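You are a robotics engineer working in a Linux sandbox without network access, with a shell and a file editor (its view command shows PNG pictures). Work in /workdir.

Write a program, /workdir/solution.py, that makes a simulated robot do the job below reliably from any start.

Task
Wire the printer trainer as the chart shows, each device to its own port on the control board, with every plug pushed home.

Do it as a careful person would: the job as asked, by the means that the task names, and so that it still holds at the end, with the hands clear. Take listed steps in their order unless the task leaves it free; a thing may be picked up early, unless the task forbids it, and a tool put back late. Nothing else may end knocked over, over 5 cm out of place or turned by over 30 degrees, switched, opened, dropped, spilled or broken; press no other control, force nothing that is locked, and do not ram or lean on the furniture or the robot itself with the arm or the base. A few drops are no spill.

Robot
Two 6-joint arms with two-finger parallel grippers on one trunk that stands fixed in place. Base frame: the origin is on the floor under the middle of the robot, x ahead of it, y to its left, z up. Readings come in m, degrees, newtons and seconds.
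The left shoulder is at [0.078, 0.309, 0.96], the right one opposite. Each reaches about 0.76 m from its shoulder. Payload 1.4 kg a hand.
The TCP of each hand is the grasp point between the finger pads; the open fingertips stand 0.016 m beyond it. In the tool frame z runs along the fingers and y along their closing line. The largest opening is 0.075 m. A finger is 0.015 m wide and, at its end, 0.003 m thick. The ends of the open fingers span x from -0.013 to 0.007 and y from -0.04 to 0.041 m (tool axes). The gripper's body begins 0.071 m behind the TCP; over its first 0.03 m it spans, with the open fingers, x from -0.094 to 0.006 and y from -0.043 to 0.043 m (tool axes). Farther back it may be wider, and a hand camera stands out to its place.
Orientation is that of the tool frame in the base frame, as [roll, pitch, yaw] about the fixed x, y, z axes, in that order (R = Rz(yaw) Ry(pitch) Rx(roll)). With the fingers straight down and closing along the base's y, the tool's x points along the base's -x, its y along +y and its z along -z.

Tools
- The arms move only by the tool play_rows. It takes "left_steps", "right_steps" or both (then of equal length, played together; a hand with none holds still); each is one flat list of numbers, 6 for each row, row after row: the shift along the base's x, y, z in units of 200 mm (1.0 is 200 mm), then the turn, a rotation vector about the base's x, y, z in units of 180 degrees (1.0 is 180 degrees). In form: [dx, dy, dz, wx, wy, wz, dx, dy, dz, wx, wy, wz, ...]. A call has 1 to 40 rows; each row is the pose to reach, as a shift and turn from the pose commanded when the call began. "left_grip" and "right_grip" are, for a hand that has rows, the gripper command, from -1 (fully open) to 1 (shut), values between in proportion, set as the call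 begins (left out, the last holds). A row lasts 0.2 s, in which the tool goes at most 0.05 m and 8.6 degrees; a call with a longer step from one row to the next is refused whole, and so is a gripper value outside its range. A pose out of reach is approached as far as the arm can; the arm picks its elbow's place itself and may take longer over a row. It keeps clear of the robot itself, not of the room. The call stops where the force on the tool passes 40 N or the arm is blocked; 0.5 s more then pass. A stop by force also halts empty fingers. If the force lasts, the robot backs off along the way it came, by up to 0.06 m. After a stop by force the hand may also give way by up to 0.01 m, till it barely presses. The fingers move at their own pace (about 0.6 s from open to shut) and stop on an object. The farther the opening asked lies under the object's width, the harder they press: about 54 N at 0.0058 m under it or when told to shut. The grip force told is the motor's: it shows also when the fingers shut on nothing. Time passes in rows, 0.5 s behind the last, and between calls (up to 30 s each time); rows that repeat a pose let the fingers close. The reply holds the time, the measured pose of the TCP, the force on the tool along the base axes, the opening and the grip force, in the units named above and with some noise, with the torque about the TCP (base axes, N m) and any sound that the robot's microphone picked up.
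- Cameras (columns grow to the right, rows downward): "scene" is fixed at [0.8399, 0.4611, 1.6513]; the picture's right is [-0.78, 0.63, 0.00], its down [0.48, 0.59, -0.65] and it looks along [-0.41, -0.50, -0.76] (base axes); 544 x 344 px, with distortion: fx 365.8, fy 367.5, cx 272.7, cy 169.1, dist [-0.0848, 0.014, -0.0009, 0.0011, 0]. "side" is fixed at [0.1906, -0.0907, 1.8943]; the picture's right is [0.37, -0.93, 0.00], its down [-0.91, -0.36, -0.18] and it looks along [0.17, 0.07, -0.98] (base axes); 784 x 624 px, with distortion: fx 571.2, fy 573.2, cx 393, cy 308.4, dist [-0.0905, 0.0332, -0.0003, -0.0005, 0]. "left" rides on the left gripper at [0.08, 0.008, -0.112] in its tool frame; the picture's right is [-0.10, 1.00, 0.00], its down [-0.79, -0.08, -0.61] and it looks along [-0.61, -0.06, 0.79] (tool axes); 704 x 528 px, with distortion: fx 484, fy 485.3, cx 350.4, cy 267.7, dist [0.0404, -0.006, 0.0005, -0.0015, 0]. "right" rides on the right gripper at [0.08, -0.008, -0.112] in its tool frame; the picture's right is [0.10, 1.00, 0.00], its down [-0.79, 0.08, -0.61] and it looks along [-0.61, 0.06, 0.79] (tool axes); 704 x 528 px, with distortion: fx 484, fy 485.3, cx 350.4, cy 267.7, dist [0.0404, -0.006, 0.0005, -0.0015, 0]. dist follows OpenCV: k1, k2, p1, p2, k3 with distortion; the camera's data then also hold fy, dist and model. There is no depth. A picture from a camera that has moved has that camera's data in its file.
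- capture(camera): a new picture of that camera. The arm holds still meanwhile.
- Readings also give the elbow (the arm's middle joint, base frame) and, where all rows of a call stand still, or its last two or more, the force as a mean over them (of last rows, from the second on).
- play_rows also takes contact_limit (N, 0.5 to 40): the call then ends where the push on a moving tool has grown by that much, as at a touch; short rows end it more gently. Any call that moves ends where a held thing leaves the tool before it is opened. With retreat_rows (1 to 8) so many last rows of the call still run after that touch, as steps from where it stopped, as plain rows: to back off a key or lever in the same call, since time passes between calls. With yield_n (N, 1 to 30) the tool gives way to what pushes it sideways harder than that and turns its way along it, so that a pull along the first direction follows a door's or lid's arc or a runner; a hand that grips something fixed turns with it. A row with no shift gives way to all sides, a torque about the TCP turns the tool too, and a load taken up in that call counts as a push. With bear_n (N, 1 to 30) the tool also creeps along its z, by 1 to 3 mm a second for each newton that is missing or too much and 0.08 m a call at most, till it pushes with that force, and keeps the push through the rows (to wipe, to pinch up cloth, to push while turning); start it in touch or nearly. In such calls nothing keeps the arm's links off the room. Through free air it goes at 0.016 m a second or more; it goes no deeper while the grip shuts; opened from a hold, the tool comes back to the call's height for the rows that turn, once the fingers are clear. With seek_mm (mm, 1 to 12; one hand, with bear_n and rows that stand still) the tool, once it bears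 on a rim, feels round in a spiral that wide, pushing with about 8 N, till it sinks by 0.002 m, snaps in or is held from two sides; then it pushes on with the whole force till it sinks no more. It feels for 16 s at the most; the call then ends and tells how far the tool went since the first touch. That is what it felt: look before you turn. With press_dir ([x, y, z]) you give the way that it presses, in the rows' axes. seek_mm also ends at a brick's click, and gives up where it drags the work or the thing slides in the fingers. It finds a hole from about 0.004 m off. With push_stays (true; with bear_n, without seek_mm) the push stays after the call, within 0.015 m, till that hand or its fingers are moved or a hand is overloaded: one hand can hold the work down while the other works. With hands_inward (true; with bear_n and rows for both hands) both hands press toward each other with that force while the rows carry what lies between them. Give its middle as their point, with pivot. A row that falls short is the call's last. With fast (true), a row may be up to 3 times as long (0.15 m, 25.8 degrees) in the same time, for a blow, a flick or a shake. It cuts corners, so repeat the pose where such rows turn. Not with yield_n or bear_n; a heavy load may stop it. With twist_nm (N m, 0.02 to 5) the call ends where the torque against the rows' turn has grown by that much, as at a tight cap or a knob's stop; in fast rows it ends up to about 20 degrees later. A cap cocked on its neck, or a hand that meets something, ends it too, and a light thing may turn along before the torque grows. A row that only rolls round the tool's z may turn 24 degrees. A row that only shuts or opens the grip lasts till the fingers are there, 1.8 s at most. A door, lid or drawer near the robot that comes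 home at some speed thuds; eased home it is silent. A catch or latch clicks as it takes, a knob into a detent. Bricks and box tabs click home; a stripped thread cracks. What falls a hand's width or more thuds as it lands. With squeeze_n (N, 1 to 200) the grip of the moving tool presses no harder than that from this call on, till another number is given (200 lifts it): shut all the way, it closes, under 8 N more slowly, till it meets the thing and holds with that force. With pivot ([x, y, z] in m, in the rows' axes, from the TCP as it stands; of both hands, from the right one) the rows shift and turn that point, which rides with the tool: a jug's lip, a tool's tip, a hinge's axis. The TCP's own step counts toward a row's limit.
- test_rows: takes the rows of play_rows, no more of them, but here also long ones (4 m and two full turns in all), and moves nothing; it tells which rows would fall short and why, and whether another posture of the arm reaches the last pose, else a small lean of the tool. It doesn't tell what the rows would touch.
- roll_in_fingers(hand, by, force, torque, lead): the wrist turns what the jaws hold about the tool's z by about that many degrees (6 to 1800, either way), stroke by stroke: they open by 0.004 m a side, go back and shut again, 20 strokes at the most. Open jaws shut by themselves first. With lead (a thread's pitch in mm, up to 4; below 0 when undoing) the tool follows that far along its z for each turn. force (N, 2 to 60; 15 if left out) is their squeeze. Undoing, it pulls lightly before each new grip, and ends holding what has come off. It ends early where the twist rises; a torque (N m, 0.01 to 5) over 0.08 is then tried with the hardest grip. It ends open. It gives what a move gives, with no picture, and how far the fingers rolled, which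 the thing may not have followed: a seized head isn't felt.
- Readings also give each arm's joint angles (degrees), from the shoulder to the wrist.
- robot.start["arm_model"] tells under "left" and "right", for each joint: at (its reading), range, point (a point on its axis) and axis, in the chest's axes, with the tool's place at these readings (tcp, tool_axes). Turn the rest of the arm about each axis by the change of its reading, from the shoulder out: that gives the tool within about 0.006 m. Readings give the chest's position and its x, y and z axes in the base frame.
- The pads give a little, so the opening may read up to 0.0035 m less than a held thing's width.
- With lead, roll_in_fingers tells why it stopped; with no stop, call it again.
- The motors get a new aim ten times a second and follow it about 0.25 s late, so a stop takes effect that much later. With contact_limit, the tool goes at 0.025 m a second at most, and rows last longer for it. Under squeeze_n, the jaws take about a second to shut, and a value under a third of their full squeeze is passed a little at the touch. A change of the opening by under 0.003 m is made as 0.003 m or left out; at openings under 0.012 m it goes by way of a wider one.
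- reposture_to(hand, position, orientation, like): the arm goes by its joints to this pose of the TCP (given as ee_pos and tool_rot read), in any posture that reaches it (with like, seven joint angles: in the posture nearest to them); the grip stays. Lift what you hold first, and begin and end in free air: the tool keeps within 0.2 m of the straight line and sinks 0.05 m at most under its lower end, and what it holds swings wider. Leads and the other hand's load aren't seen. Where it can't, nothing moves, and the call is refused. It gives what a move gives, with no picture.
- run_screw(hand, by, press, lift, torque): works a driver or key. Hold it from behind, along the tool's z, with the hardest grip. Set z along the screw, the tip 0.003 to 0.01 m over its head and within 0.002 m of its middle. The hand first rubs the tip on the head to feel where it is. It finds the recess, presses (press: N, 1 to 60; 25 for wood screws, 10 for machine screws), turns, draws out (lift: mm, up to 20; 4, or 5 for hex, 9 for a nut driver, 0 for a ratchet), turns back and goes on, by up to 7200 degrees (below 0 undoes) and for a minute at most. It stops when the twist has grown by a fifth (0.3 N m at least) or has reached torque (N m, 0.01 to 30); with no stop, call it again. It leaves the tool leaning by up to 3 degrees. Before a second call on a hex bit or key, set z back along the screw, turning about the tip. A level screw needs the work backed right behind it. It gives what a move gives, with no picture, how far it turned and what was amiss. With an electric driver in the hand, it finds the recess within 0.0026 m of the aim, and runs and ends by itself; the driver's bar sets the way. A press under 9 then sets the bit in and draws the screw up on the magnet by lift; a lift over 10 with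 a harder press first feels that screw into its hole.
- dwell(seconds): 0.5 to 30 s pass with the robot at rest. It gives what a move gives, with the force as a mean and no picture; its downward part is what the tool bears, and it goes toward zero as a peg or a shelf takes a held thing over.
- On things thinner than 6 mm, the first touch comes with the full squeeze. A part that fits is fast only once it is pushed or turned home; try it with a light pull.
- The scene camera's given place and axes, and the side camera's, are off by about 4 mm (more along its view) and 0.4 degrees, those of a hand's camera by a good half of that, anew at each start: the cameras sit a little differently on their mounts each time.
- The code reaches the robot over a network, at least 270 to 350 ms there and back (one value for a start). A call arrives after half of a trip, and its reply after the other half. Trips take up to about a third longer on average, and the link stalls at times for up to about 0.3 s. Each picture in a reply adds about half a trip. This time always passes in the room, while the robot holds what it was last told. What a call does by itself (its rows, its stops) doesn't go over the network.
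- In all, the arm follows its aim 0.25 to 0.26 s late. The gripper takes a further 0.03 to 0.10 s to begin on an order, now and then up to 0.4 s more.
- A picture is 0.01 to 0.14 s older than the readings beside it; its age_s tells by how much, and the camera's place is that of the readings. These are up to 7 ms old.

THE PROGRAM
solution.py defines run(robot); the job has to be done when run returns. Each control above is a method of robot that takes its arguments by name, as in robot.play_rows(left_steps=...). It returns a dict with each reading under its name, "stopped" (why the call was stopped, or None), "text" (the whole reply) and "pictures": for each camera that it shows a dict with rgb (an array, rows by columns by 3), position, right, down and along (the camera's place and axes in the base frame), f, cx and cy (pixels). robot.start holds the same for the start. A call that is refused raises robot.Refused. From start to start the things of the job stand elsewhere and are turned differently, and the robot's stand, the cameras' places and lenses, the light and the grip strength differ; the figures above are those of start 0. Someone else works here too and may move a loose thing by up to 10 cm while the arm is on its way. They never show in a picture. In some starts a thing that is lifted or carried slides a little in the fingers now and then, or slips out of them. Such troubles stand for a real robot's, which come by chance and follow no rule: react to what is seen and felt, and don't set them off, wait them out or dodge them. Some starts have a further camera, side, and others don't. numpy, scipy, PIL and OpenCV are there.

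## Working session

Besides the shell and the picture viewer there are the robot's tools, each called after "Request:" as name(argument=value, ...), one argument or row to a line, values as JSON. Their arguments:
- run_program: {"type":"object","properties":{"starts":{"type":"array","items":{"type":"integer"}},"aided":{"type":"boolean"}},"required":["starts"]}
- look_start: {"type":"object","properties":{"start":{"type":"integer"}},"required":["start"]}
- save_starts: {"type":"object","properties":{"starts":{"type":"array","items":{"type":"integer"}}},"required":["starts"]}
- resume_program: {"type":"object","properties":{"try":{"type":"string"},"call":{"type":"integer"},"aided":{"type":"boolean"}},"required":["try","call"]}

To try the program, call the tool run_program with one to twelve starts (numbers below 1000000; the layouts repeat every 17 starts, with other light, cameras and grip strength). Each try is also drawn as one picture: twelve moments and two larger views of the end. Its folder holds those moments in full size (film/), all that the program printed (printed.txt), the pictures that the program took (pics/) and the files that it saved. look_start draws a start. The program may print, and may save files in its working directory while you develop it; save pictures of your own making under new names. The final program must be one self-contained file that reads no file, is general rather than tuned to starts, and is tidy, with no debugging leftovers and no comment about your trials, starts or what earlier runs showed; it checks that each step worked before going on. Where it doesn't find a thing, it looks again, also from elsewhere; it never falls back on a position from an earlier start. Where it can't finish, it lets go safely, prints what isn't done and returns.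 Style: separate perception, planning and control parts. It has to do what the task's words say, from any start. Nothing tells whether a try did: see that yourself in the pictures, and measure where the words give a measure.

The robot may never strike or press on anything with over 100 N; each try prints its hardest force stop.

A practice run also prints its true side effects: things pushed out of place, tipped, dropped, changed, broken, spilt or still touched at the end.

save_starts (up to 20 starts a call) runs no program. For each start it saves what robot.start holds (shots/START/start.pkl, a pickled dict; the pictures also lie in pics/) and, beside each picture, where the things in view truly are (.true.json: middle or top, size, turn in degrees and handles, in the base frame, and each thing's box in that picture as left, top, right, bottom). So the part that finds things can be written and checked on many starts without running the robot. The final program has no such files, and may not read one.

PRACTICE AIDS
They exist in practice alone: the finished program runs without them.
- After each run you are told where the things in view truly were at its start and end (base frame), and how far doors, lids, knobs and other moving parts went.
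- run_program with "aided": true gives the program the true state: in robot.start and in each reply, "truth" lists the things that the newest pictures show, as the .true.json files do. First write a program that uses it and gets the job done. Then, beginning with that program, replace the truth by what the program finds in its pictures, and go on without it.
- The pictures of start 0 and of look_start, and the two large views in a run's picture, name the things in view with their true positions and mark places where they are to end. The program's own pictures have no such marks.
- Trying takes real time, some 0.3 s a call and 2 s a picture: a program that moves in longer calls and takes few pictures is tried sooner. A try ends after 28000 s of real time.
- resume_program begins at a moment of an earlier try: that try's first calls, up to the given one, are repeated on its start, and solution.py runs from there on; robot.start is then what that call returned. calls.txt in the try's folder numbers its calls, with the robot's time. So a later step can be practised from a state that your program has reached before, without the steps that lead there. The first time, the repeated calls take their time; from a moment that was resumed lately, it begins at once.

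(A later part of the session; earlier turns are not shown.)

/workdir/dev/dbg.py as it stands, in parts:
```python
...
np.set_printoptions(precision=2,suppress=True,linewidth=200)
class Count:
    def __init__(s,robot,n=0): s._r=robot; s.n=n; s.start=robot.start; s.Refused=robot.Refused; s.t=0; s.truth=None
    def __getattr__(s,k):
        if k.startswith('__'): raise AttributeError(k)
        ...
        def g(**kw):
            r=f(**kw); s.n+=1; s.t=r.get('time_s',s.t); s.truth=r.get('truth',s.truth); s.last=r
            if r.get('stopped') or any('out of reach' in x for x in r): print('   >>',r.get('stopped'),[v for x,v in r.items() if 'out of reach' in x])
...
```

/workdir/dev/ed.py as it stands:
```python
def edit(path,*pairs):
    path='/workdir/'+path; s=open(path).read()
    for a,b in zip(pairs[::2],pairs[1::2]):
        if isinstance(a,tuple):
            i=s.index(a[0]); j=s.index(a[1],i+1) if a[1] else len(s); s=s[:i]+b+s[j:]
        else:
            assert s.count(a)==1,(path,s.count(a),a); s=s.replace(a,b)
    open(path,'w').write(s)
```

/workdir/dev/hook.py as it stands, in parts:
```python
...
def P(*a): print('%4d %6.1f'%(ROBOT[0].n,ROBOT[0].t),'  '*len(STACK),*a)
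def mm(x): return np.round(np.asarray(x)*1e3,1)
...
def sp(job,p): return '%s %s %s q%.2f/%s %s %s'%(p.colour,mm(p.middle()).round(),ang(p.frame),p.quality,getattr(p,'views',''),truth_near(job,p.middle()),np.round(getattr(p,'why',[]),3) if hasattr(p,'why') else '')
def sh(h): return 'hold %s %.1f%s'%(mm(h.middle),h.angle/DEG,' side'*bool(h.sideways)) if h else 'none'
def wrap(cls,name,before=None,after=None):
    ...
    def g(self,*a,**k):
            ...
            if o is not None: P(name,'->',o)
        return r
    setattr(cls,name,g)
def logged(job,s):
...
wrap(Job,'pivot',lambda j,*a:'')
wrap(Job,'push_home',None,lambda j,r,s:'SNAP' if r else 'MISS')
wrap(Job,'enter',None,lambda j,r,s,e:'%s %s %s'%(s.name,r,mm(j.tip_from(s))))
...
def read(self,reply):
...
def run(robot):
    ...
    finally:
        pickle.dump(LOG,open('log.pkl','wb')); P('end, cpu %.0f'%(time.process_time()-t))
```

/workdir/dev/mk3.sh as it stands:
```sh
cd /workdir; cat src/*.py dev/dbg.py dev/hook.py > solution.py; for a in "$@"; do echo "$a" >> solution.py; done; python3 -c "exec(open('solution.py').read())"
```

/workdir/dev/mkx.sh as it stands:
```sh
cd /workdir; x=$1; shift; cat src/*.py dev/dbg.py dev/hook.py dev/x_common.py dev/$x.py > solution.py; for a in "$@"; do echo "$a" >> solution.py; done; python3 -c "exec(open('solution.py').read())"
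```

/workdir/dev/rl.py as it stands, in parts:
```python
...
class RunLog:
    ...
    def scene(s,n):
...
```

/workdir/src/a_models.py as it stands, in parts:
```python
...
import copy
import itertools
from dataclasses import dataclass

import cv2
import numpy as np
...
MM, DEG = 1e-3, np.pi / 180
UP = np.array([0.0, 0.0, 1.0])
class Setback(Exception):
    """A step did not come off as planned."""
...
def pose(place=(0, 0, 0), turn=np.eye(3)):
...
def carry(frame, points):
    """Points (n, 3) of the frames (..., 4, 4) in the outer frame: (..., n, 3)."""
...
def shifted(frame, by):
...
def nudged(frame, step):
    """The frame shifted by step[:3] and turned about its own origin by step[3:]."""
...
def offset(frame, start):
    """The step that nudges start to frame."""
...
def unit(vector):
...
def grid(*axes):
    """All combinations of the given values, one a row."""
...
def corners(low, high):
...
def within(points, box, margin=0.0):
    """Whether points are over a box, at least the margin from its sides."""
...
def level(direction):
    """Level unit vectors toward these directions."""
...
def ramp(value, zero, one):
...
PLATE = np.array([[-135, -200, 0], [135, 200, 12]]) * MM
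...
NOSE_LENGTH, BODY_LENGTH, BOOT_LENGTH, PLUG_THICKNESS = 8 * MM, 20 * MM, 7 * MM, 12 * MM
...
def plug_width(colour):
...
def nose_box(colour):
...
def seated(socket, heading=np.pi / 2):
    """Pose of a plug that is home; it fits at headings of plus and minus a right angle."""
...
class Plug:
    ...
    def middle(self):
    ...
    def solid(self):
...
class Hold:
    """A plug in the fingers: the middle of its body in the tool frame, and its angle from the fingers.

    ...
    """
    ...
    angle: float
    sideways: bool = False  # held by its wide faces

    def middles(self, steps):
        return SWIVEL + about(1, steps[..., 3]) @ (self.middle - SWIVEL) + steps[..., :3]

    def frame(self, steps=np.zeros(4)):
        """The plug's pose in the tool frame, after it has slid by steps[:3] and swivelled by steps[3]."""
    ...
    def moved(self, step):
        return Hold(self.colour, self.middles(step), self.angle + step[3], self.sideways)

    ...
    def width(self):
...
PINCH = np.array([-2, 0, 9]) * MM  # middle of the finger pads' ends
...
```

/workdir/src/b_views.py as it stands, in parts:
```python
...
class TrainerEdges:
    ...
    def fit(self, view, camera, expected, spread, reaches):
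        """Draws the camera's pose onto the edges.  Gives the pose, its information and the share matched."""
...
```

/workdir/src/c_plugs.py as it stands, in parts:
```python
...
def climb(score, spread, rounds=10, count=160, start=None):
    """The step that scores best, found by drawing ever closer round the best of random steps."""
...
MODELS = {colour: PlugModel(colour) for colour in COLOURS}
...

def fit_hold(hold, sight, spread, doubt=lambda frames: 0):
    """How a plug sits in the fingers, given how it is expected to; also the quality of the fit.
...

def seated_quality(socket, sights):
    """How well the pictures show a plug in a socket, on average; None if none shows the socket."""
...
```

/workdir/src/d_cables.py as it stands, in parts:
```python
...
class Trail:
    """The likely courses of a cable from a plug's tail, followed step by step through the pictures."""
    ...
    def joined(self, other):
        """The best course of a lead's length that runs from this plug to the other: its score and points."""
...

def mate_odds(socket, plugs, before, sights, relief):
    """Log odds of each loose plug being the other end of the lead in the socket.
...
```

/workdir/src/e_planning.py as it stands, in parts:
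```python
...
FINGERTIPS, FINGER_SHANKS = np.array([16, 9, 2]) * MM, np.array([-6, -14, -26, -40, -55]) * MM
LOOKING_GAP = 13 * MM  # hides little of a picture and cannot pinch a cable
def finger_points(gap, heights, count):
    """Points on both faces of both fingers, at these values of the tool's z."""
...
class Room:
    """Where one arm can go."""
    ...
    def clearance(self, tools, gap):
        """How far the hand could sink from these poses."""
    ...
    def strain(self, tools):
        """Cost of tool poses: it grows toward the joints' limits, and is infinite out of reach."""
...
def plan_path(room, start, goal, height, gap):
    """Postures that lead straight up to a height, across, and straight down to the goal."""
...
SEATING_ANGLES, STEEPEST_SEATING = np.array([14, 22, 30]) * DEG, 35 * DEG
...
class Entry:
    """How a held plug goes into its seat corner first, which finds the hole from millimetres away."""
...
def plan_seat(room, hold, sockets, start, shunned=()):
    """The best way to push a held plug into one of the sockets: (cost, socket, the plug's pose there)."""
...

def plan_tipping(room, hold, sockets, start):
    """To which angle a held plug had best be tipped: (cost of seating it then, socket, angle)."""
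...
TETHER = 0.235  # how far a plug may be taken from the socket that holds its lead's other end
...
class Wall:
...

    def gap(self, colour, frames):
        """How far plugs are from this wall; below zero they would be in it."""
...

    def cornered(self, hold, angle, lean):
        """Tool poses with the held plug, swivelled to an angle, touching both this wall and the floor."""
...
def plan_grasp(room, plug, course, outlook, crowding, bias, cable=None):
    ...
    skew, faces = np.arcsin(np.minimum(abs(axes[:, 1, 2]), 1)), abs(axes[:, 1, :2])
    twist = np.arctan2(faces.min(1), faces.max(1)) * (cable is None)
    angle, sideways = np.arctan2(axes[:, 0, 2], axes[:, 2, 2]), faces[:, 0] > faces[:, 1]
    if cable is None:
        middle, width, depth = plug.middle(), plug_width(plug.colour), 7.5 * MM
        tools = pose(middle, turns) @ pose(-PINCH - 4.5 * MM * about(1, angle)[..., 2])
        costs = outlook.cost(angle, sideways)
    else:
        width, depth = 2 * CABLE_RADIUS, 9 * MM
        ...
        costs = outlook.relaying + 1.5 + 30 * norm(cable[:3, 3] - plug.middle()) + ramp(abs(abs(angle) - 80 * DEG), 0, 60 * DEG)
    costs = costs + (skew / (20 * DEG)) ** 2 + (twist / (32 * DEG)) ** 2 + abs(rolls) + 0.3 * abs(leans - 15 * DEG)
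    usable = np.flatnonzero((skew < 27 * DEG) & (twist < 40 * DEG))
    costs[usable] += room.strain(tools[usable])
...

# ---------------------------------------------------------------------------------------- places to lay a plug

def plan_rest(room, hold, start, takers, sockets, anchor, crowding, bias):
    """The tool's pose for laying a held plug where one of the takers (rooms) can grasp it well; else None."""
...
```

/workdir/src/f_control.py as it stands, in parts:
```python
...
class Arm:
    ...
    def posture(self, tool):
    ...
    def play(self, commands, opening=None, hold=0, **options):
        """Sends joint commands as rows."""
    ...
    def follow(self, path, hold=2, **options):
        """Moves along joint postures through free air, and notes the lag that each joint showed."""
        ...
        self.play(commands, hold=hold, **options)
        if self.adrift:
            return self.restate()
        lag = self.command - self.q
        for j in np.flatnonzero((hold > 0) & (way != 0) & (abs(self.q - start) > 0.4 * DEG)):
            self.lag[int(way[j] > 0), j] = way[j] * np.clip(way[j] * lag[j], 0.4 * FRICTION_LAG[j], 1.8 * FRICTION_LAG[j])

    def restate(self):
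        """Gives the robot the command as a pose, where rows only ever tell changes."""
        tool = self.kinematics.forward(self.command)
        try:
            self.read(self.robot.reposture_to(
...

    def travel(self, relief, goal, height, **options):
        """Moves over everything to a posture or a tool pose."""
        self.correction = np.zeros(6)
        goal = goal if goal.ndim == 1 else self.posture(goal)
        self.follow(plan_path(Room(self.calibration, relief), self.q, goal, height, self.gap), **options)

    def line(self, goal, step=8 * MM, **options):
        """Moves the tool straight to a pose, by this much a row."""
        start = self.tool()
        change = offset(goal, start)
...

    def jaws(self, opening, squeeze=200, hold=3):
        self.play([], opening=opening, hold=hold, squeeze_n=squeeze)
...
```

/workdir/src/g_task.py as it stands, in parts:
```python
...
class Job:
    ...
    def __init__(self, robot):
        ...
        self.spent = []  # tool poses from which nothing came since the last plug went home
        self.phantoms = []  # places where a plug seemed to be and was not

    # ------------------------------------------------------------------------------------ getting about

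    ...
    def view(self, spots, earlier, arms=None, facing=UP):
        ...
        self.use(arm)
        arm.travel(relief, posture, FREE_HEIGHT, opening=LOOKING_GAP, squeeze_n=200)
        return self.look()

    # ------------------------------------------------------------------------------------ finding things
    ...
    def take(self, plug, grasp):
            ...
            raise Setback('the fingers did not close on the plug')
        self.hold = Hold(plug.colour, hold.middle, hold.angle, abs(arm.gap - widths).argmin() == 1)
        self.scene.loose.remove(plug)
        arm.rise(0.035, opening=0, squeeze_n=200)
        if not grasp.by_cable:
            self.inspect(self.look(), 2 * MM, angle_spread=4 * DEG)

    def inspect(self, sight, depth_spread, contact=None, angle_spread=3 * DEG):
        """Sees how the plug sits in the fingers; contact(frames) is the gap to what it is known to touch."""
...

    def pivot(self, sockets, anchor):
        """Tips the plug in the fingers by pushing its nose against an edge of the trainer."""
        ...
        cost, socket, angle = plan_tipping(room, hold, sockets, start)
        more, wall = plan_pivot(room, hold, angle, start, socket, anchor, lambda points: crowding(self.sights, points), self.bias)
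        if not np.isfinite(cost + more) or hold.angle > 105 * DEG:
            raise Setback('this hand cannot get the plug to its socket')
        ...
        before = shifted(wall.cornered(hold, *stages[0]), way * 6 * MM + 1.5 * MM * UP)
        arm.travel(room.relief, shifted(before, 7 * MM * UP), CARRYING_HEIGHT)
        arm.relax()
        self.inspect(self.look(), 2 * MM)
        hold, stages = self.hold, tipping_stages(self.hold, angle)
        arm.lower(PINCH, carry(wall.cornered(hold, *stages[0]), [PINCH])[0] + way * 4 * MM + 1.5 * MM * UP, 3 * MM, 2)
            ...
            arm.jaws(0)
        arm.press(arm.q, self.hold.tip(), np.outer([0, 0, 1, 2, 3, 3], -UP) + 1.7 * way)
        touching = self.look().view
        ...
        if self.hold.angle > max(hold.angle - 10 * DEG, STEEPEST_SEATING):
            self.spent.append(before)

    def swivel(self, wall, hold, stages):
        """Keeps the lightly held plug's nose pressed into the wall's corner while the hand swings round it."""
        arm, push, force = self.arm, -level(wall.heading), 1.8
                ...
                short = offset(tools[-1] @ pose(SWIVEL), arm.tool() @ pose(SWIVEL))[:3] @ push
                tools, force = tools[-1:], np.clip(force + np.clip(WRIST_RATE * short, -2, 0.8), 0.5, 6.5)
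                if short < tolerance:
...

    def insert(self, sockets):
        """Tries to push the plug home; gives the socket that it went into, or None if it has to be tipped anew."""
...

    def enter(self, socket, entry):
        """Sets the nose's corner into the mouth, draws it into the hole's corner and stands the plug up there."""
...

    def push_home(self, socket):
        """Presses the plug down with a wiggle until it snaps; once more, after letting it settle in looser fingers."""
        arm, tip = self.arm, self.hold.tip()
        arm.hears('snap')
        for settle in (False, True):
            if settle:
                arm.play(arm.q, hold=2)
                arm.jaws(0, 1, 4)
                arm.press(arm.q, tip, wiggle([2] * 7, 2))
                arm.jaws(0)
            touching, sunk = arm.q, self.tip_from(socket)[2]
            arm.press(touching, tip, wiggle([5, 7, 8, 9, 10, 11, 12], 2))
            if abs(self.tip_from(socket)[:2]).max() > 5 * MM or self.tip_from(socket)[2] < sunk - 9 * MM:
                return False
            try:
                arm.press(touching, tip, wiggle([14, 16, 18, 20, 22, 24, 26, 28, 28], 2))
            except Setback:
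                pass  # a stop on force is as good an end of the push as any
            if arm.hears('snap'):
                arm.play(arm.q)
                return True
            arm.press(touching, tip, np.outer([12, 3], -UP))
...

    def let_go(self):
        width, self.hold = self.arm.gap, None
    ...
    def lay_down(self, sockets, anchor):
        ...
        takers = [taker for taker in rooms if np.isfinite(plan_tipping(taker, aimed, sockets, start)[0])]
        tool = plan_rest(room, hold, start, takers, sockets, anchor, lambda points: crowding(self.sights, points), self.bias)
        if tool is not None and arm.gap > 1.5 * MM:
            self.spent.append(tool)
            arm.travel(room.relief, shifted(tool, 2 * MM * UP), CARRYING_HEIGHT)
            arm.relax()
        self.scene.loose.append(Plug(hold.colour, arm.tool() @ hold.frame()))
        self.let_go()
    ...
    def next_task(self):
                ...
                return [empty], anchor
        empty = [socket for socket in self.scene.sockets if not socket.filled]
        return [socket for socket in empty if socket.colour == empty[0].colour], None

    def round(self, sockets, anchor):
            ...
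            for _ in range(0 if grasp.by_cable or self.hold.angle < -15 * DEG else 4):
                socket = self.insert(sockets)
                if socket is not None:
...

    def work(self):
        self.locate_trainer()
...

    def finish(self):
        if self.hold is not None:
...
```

View /workdir/pics/m1.png

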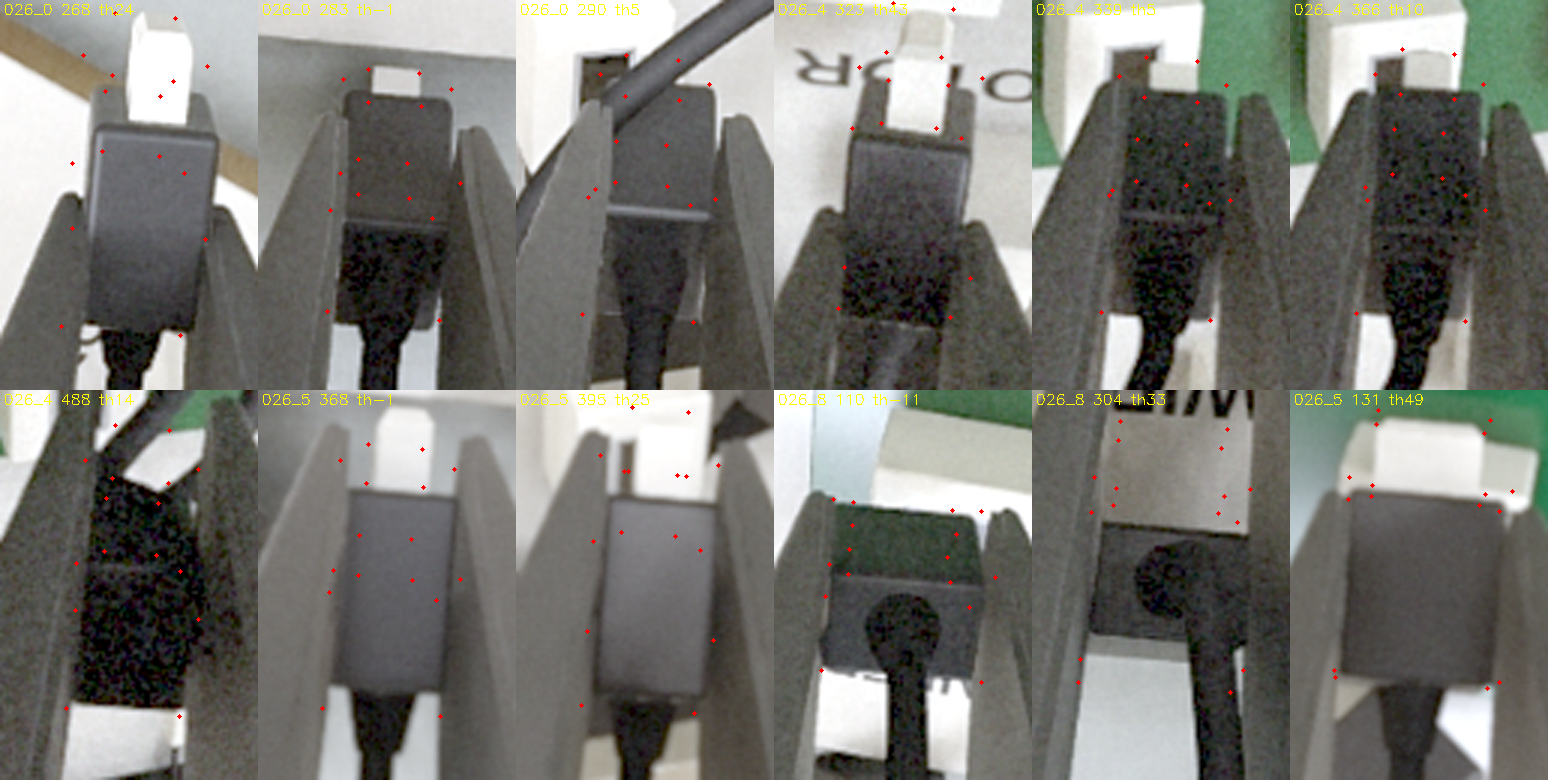

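```bash
cd /workdir; cp -r src data/src_026; cat > /tmp/e.py <<'E'
exec(open('/workdir/dev/ed.py').read())
edit('src/a_models.py',
"import itertools\nfrom dataclasses import dataclass\n","import itertools\nfrom contextlib import suppress\nfrom dataclasses import dataclass, replace\n",
"    sideways: bool = False  # held by its wide faces\n","    sideways: bool = False  # held by its wide faces\n    gauged: bool = False  # its distance from the camera is known well\n",
"        return Hold(self.colour, self.middles(step), self.angle + step[3], self.sideways)","        return Hold(self.colour, self.middles(step), self.angle + step[3], self.sideways)",
)
edit('src/c_plugs.py',
("def fit_hold(","def seated_quality"),'''def fit_hold(hold, sight, spread, depth_spread, gap=None):
    """How a plug sits in the fingers, given how it is expected to; also the quality of the fit.

    One picture tells little of the distance: gap(frames) is how far the plug would be from what it has touched.
    """
    model, tool, spread = MODELS[hold.colour], sight.view.tool, np.array(spread)
    tip = carry(tool, [hold.tip()])[0]

    def score(steps):
        frames = tool @ hold.frame(steps)
        depth = (carry(frames, [[0, 0, NOSE_LENGTH]])[:, 0] - tip) @ unit(tip - sight.eye)
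        doubt = ((steps / spread) ** 2).sum(1) + (depth / depth_spread) ** 2
        if gap is not None:
            doubt += np.log1p((gap(frames) / (0.7 * MM)) ** 2) * 6
        return model.score(frames, [sight], tip, 2.5, masked=False) - doubt / 80

    seeds = np.random.default_rng(0).normal(0, spread, (3000, 4))
    scores, fits = score(seeds), []
    for _ in range(4):
        start = seeds[scores.argmax()]
        fits.append(climb(score, np.minimum(spread, [2 * MM, 0.5 * MM, 2 * MM, 5 * DEG]), 8, 100, start))
        scores[abs(seeds[:, 3] - start[3]) < spread[3] / 3] = -9
    step, quality = max(fits, key=lambda fit: fit[1])
    return hold.moved(step), quality


def follow_hold(hold, sight, gap=None):
    """How a plug sits in the fingers now, and the fit's quality.  It stays gauged unless it has slid."""
    fresh, quality = fit_hold(hold, sight, [7 * MM, 0.7 * MM, 7 * MM, 28 * DEG], (5 if gap is None else 10) * MM, gap)
    if gap is None and hold.gauged:
        kept, kept_quality = fit_hold(hold, sight, [2.5 * MM, 0.7 * MM, 2.5 * MM, 3 * DEG], 0.7 * MM)
        if kept_quality > quality - 0.07:
            return replace(kept, gauged=norm(kept.tip() - hold.tip()) < 3 * MM), kept_quality
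    return replace(fresh, gauged=gap is not None), quality


''')
edit('src/d_cables.py',
("def mate_odds",None),'''def abreast(plug, other):
    """Whether two plugs lie side by side on the table, as the ends of an untouched lead do."""
    apart = other.middle() - plug.middle()
    return (20 * MM < norm(apart) < 60 * MM and abs(apart @ plug.frame[:3, 2]) < 20 * MM
            and plug.frame[:3, 2] @ other.frame[:3, 2] > 0.85 and max(plug.middle()[2], other.middle()[2]) < 14 * MM)


def mate_odds(socket, plugs, before, sights, relief):
    """Log odds of each loose plug being the other end of the lead in the socket.

    It should lie near, have moved since before, and have a cable that runs to the socket and to no other plug.
    """
    root = Trail(seated(socket), socket.colour, sights, relief, 0.25)
    trails = [Trail(plug.frame, plug.colour, sights, relief, 0.25) for plug in plugs]
    odds = []
    for plug, trail in zip(plugs, trails):
        link = root.joined(trail)[0]
        rival = max([trail.joined(other)[0] for other in trails if other is not trail], default=0)
        paired = max(ramp(rival, 0, 12), any(abreast(plug, other) for other in plugs))
        moved = min([norm(plug.solid().mean(0) - other.solid().mean(0)) for other in before], default=1)
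        span = norm(plug.middle() - socket.mouth)
        plug.why = (max(link, -99), paired, moved * 1e3, span * 1e3)
        odds.append(8 * ramp(link, -8, 8) - 5 * paired + 6 * ramp(moved, 4 * MM, 20 * MM) - 2 * ramp(span, 0.16, 0.26) - 3)
    return np.array(odds)
''')
edit('src/e_planning.py',
("    def gap(self, colour, frames):","    def cornered("),"",
"    twist = np.arctan2(faces.min(1), faces.max(1)) * (cable is None)\n    angle, sideways = np.arctan2(axes[:, 0, 2], axes[:, 2, 2]), faces[:, 0] > faces[:, 1]\n",
"    angle, sideways = np.arctan2(axes[:, 0, 2], axes[:, 2, 2]), faces[:, 0] > faces[:, 1]\n"
"    # A plug that is twisted till the fingers meet it across its diagonal jams there.\n"
"    diagonal = np.arctan2(PLUG_THICKNESS, plug_width(plug.colour))\n"
"    twist = np.arctan2(faces.min(1), faces.max(1)) / np.where(sideways, np.pi / 2 - diagonal, diagonal) * (cable is None)\n",
"(twist / (32 * DEG)) ** 2","(twist / 0.5) ** 2",
"(twist < 40 * DEG)","(twist < 0.75)",
"        costs = outlook.cost(angle, sideways)\n","        costs = outlook.cost(angle, sideways) + 0.5 * sideways\n",
"# ---------------------------------------------------------------------------------------- places to lay a plug\n",
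'''# ---------------------------------------------------------------------------------------- places to set a plug down

def plan_touch(room, hold, tool, anchor, crowding, bias):
    """The tool's pose, turned as it is, with the held plug's nose on a bare flat spot nearby; also the spot's height."""
    tip = carry(tool, [hold.tip()])[0]
    spots = grid(np.arange(-0.2, 0.15, 0.008), np.arange(-0.32, 0.32, 0.008), [0])
    spots[:, 2] = -room.relief.clearance(spots)
    rings = spots[:, None] + np.concatenate([level(np.arange(8) * np.pi / 4) * radius for radius in (6 * MM, 14 * MM)])
    bare = (abs(room.relief.clearance(rings)).max(1) < 1 * MM) & (~within(spots, PLATE) | (spots[:, 0] < 0))
    if anchor is not None:
        bare &= norm((spots - anchor.mouth)[:, :2], axis=1) < TETHER + 0.03
    spots, rings = spots[bare], rings[bare]
    tools = shifted(pose(spots - tip) @ tool, 1 * MM * UP)
    fingers = carry(tools, finger_points(hold.width(), FINGERTIPS, 4))[..., 2].min(1) - spots[:, 2]
    costs = room.strain(tools) + 12 * norm(spots - tip, axis=1) + 5 * crowding(rings + 2 * MM * UP).mean(1) + bias(tools)
    costs += np.where(room.clearance(tools, hold.width()) > fingers - 1 * MM, 0, np.inf)
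    if not np.isfinite(costs).any():
        raise Setback('there is no bare spot to gauge the plug on')
    return tools[costs.argmin()], spots[costs.argmin(), 2]

''',
"def plan_tipping(",'''def plan_sweep(room, hold, seat, count):
    """Two tool poses between which the held plug's nose brushes over a mouth; the way differs with the count."""
    upright = shifted(seat @ inv(hold.frame()), (NOSE_LENGTH + 1.5 * MM) * UP)
    ways = level(np.roll([0, 90, 180, 270, 45, 225, 135, 315], -count) * DEG)
    ends = shifted(np.broadcast_to(upright, (2, 8, 4, 4)), np.array([-ways, ways]) * 17 * MM)
    usable = (np.isfinite(room.strain(ends)) & (room.clearance(ends, hold.width()) > 0)).all(0)
    return ends[:, usable.argmax()] if usable.any() else None


def plan_tipping(''')
edit('src/f_control.py',
"        if self.adrift:\n            return self.restate()\n        lag = self.command - self.q\n",
"        lag = self.command - self.q\n        if hold and abs(lag).max() > 7 * DEG:\n            self.command, self.adrift = self.q.copy(), True\n            self.restate()\n            raise Setback(f'the {self.hand} arm is held back')\n        if self.adrift:\n            return self.restate()\n",
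("    def travel(","    def line("),'''    def travel(self, relief, goal, height, **options):
        """Moves over everything to a posture or a tool pose; friction alone can stop a move, so it tries twice."""
        self.correction = np.zeros(6)
        goal, room = goal if goal.ndim == 1 else self.posture(goal), Room(self.calibration, relief)
        with suppress(Setback):
            return self.follow(plan_path(room, self.q, goal, height, self.gap), **options)
        self.follow(plan_path(room, self.q, goal, height, self.gap), **options)

''',
"    def jaws(",'''    def sink(self, by):
        """Aims straight down by this much; tells whether something bore the hand well short of that."""
        tools = shifted(np.tile(self.tool(), (6, 1, 1)), np.outer(np.arange(1, 7) / 6, -by * UP))
        self.shove(tools, PINCH, 0 * UP)
        return self.tool()[2, 3] - tools[-1, 2, 3] > 6 * MM

    def unload(self):
        """Stops pushing."""
        with suppress(Setback):
            self.play(self.q)

    def jaws(''')
edit('src/g_task.py',
"        arm.travel(relief, posture, FREE_HEIGHT, opening=LOOKING_GAP, squeeze_n=200)\n        return self.look()\n",
"        arm.travel(relief, posture, FREE_HEIGHT)\n        if abs(arm.gap - LOOKING_GAP) > 3 * MM:\n            arm.jaws(LOOKING_GAP)\n        if any('pop' in other.heard for other in self.arms):\n            raise Setback('a plug has come out')\n        return self.look()\n\n"
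'''    def bring(self, tool):
        """Carries the held plug to a tool pose, and comes down on it from above."""
        arm = self.arm
        change = offset(tool, arm.tool())
        if norm(change[:2]) < 35 * MM and norm(change[3:]) < 30 * DEG:
            arm.rise(max(change[2], 0) + 8 * MM, hold=0)
            arm.line(shifted(tool, (max(-change[2], 0) + 8 * MM) * UP), hold=0)
        else:
            arm.travel(self.relief(), shifted(tool, 16 * MM * UP), CARRYING_HEIGHT, hold=0)
        arm.line(tool, 5 * MM)
        arm.relax()

    def crowding(self, points):
        return crowding(self.sights, points)
''',
"        self.hold = Hold(plug.colour, hold.middle, hold.angle, abs(arm.gap - widths).argmin() == 1)\n",
"        self.hold = replace(hold, sideways=abs(arm.gap - widths).argmin() == 1, gauged=True)\n",
"            self.inspect(self.look(), 2 * MM, angle_spread=4 * DEG)\n","            self.inspect(self.look())\n",
("    def inspect(","    def pivot("),'''    def inspect(self, sight, gap=None):
        """Sees how the plug sits in the fingers."""
        if self.arm.gap < self.hold.width() - 4 * MM:
            raise Setback('the plug has slipped out')
        hold, quality = follow_hold(self.hold, sight, gap)
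        self.quality = quality
        if quality < 0.2:
            raise Setback('the plug does not sit well in the fingers')
        self.hold = hold

    def gauge(self, anchor):
        """Sets the nose down on a bare spot, which tells how far the plug stands out of the fingers."""
        arm, nose = self.arm, corners(*nose_box(self.hold.colour))
        tool, floor = plan_touch(self.room(), self.hold, arm.tool(), anchor, self.crowding, self.bias)
        self.spent.append(tool)
        self.bring(shifted(tool, 12 * MM * UP))
        sight = self.look()
        self.inspect(sight)
        if self.hold.angle > STEEPEST_SEATING + 8 * DEG:
            return
        if not (arm.sink(carry(arm.tool(), [self.hold.tip()])[0, 2] - floor + 15 * MM) or arm.sink(18 * MM)):
            raise Setback('the plug met no ground')
        touching = self.look().view.tool
        arm.unload()
        if carry(touching, finger_points(arm.gap, FINGERTIPS, 4))[:, 2].min() < floor + 2.5 * MM:
            raise Setback('the plug is too deep in the fingers')
        back = touching @ inv(sight.view.tool)
        self.inspect(sight, lambda frames: carry(back @ frames, nose)[..., 2].min(1) - floor)

''',
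"lambda points: crowding(self.sights, points), self.bias)\n        if not np.isfinite(cost + more)","self.crowding, self.bias)\n        if not np.isfinite(cost + more)",
"        arm.travel(room.relief, shifted(before, 7 * MM * UP), CARRYING_HEIGHT)\n        arm.relax()\n        self.inspect(self.look(), 2 * MM)\n",
"        self.spent.append(before)\n        self.bring(shifted(before, 7 * MM * UP))\n        self.inspect(self.look())\n",
("        arm.press(arm.q, self.hold.tip(), np.outer([0, 0, 1, 2, 3, 3]","    def swivel("),"        arm.unload()\n        arm.line(shifted(arm.tool(), way * 8 * MM + 6 * MM * UP), hold=0)\n\n",
"0.8), 0.5, 6.5)","0.8), 0.5, 5)",
("    def insert(","    def enter("),'''    def insert(self, sockets, anchor):
        """Tries to push the plug home; gives the socket that it went into, or None if it has to be tipped anew."""
        arm, room, missed = self.arm, self.room(), []
        for _ in range(8):
            if not self.hold.gauged and self.hold.angle < STEEPEST_SEATING + 8 * DEG:
                self.gauge(anchor)
            if self.hold.angle > STEEPEST_SEATING + 4 * DEG * bool(missed):
                return None
            cost, socket, seat = plan_seat(room, self.hold, sockets, arm.tool()[:3, 3], missed[1:])
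            if not np.isfinite(cost):
                raise Setback('this hand cannot get the plug to its socket')
            if len(missed) > 1:
                self.sweep(seat)
            self.bring(shifted(Entry(self.hold, seat).landing, 5 * MM * UP))
            self.inspect(self.look())
            if not self.hold.gauged:
                continue
            entered = False
            arm.hears('snap')
            with suppress(Setback):  # a stop on force is as good an end of a push as any
                entered = self.enter(socket, Entry(self.hold, seat))
                if entered:
                    self.push_home(socket)
            arm.unload()
            if arm.hears('snap'):
                return socket
            missed.append(seat)
            self.hold.gauged = entered and len(missed) % 2 == 1
        raise Setback('the plug does not go in')

    def sweep(self, seat):
        """Brushes the nose over a mouth, to clear it of any cable."""
        self.sweeps += 1
        ends = plan_sweep(self.room(), self.hold, seat, self.sweeps)
        if ends is not None:
            self.bring(ends[0])
            self.arm.shove(nudged(ends[0], np.outer(np.arange(1, 8) / 7, offset(ends[1], ends[0]))), PINCH, 0 * UP)

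''',
("    def push_home(","    def let_go("),'''    def push_home(self, socket):
        """Presses the plug down with a wiggle until it snaps; once more, after letting it settle in looser fingers."""
        arm, tip = self.arm, self.hold.tip()
        for settle in (False, True):
            if settle:
                arm.play(arm.q, hold=2)
                arm.jaws(0, 1, 4)
                try:
                    arm.press(arm.q, tip, wiggle([2] * 7, 2))
                finally:
                    arm.jaws(0)
            touching, sunk = arm.q, self.tip_from(socket)[2]
            for pushes in ([5, 7, 8, 9, 10, 11, 12], [14, 16, 18, 20, 22, 24, 26, 28, 28], [12, 3]):
                arm.press(touching, tip, wiggle(pushes, 2 * (pushes[-1] > 3)))
                off = self.tip_from(socket)
                if 'snap' in arm.heard or abs(off[:2]).max() > 4 * MM + 0.2 * MM * pushes[-1] or off[2] < sunk - 14 * MM:
                    return
            if off[2] > sunk - 0.8 * MM and sunk > -1 * MM:
                return

''',
"        tool = plan_rest(room, hold, start, takers, sockets, anchor, lambda points: crowding(self.sights, points), self.bias)\n",
"        tool = plan_rest(room, hold, start, takers, sockets, anchor, self.crowding, self.bias)\n",
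"            arm.travel(room.relief, shifted(tool, 2 * MM * UP), CARRYING_HEIGHT)\n            arm.relax()\n",
"            with suppress(Setback):\n                arm.travel(room.relief, shifted(tool, 8 * MM * UP), CARRYING_HEIGHT)\n                arm.sink(11 * MM)\n            arm.unload()\n",
"        self.phantoms = []  # places where a plug seemed to be and was not\n","        self.phantoms = []  # places where a plug seemed to be and was not\n        self.sweeps = 0\n",
"        empty = [socket for socket in self.scene.sockets if not socket.filled]\n        return [socket for socket in empty if socket.colour == empty[0].colour], None\n",
"        ports = [port for port, _ in self.scene.connections if not port.filled]\n        return [port for port in ports if port.colour == ports[0].colour], None\n",
"socket = self.insert(sockets)","socket = self.insert(sockets, anchor)",
("    def work(","    def finish("),'''    def prepare(self):
        self.sights = []
        for arm in self.arms:
            self.sights += self.calibrate(arm)
        self.locate_chart()
        self.check_sockets(self.sights)
        self.first_survey()

    def work(self):
        self.locate_trainer()
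        prepared = checked = False
        for _ in range(MOST_ROUNDS):
            try:
                checked &= not any([arm.hears('pop') for arm in self.arms])
                if not prepared:
                    self.prepare()
                    prepared = checked = True
                if not checked or not self.next_task()[0]:
                    self.check_sockets([])
                    checked = True
                sockets, anchor = self.next_task()
                if not sockets:
                    return
                self.round(sockets, anchor)
            except Setback as setback:
                print(f'Trying again, as {setback}.')

''')
edit('dev/hook.py',
"def sh(h): return 'hold %s %.1f%s'%(mm(h.middle),h.angle/DEG,' side'*bool(h.sideways))","def sh(h): return 'hold %s %.1f%s%s'%(mm(h.middle),h.angle/DEG,' side'*bool(h.sideways),' G'*bool(h.gauged))",
"wrap(Job,'push_home',None,lambda j,r,s:'SNAP' if r else 'MISS')","wrap(Job,'push_home',None,lambda j,r,s:'SNAP' if 'snap' in j.arm.heard else 'MISS')\nwrap(Job,'gauge',None,lambda j,r,s:sh(j.hold))\nwrap(Job,'sweep',None,lambda j,r,s:j.sweeps)\nwrap(Job,'insert',None,lambda j,r,*a:r and 'SEATED '+r.name)\nwrap(Arm,'sink',None,lambda a,r,by:'%.0f %s'%(by*1e3,r))",
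)
edit('dev/dbg.py',"            return r\n        return g","            new=[x for x in r if x not in s.keys]; s.keys|=set(r)\n            if new and s.n>3: print('   KEYS',{x:str(r[x])[:150] for x in new if x not in('pictures','truth')})\n            return r\n        return g","s.truth=None\n","s.truth=None; s.keys=set()\n")
E
python3 /tmp/e.py; sed -n '/def calibrate/,/def locate_chart/p' src/g_task.py; cat src/b_views.py | sed -n '/class Calibration/,$p'
```

```text
    def calibrate(self, arm):
        """Looks at the trainer from several sides, so that the arm learns where it truly is."""
        spots, sights = np.array([socket.mouth + 8 * MM * UP for socket in self.scene.sockets]), []
        while arm.calibration.pictures < 4:
            if len(sights) == 10:
                raise Setback(f'the {arm.hand} camera does not make out the trainer')
            sights.append(self.view(spots, sights, [arm]))
        return [sight for sight in sights if sight.view.registered][1:]

    def locate_chart(self):
class Calibration:
    """Where an arm truly is, learnt from its camera's pictures of the trainer (a Kalman filter).

    The state holds each joint's offset, sag and play, the camera's mount and the trainer's place.
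    """

    def __init__(self, kinematics, trainer, mount):
        self.kinematics, self.trainer, self.nominal_mount = kinematics, trainer, mount
        self.state = np.r_[np.zeros(6), 0, 0.05, -0.1, 0.55, 0.4, 0, 0.2, 0.07, 0.02, 0.1, 0.1, 0.1, np.zeros(10)] * DEG
        self.spread = np.diag(np.r_[np.array([1.5, 1.5, 1.5, 2.5, 3, 3, 0.01, 0.1, 0.15, 0.4, 0.4, 0.1] + [0.1] * 6) * DEG,
                                    [2 * MM] * 3, [0.25 * DEG] * 3, 12 * MM, 12 * MM, 4 * MM, 2 * DEG] ** 2)
        self.pictures = 0

    def errors(self, q, driven, state):
        return state[..., :6] + state[..., 6:12] * self.kinematics.weight_torque(q) - state[..., 12:18] * driven

    def place(self, state=None):
        """The trainer's pose in the base frame."""
        state = self.state if state is None else state
        return nudged(self.trainer, np.insert(state[..., 24:], [3, 3], 0, -1))

    def mount(self, state=None):
        state = self.state if state is None else state
        return self.nominal_mount @ nudged(np.eye(4), state[..., 18:24])

    def tool(self, q, driven=0, state=None):
        """True tool poses for joint readings; driven tells which way each motor presses (-1 to 1)."""
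        state = self.state if state is None else state
        return inv(self.place(state)) @ self.kinematics.forward(q + self.errors(q, driven, state))

    def posture(self, tool, driven=0, margin=4 * DEG):
        """Joint readings that give these true tool poses; NaN where they are out of reach."""
        q = self.kinematics.inverse(self.place() @ tool)
        q = q - self.errors(np.nan_to_num(q), driven, self.state)
        low, high = self.kinematics.limits
        within = ((q > low + margin) & (q < high - margin)).all(-1) & (q[..., 2] > 25 * DEG)
        return np.where(within[..., None], q, np.nan)

    def update(self, view, q, driven, edges):
        """Sets the view's pose, from the trainer's edges as far as they show, and learns from it."""
        def predict(state):
            states = state + np.eye(29, 28, -1) * 1e-6
            cameras = self.tool(q, driven, states) @ self.mount(states)
            return cameras[0], offset(cameras[1:], cameras[0]).T / 1e-6

        expected, slope = predict(self.state)
        noise = slope[:, :6] @ slope[:, :6].T * (0.07 * DEG) ** 2
        spread = slope @ self.spread @ slope.T + noise
        view.pose = expected
        if self.pictures < 3:
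            camera, information, share = edges.fit(view, edges.search(view, expected), expected, spread, (8, 6, 4, 3, 2, 2))
        else:
            camera, information, share = edges.fit(view, expected, expected, spread, (7, 4, 3, 2, 2))
        step = offset(camera, expected)
        view.share, view.step = share, step
        if share < (0.5 if self.pictures < 4 else 0.35) or step @ inv(spread) @ step > 60:
            return False
        before, predicted = self.state, expected
        for _ in range(3):
            total = slope @ self.spread @ slope.T + noise + inv(information + np.eye(6))
            gain = self.spread @ slope.T @ inv(total)
            self.state = before + gain @ (offset(camera, predicted) + slope @ (self.state - before))
            predicted, slope = predict(self.state)
        self.spread = self.spread - gain @ total @ gain.T
        self.pictures += 1
        view.pose = camera
        return True
```

```bash
cd /workdir; cat > /tmp/e.py <<'E'
exec(open('/workdir/dev/ed.py').read())
edit('src/c_plugs.py',"(5 if gap is None else 10) * MM","(4 if gap is None else 10) * MM")
edit('dev/dbg.py',"            r=f(**kw); s.n+=1;","            if time.time()-T0>LIMIT: raise RuntimeError('time limit')\n            r=f(**kw); s.n+=1;","class Count:","T0=time.time(); LIMIT=1e9\nclass Count:")
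edit('dev/hook.py',"P('end, cpu %.0f'%(time.process_time()-t))","P('end, cpu %.0f real %.0f'%(time.process_time()-t,time.time()-T0))")
E
python3 /tmp/e.py; sh dev/mk3.sh LIMIT=600; (for i in 1 2 3 4 5; do sleep 110; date; free -m | head -2; ps -eo pcpu,rss,cmd --sort=-rss | head -5 | cut -c1-120; done > /tmp/top.txt 2>&1 &)
```

```text
(no output)
```

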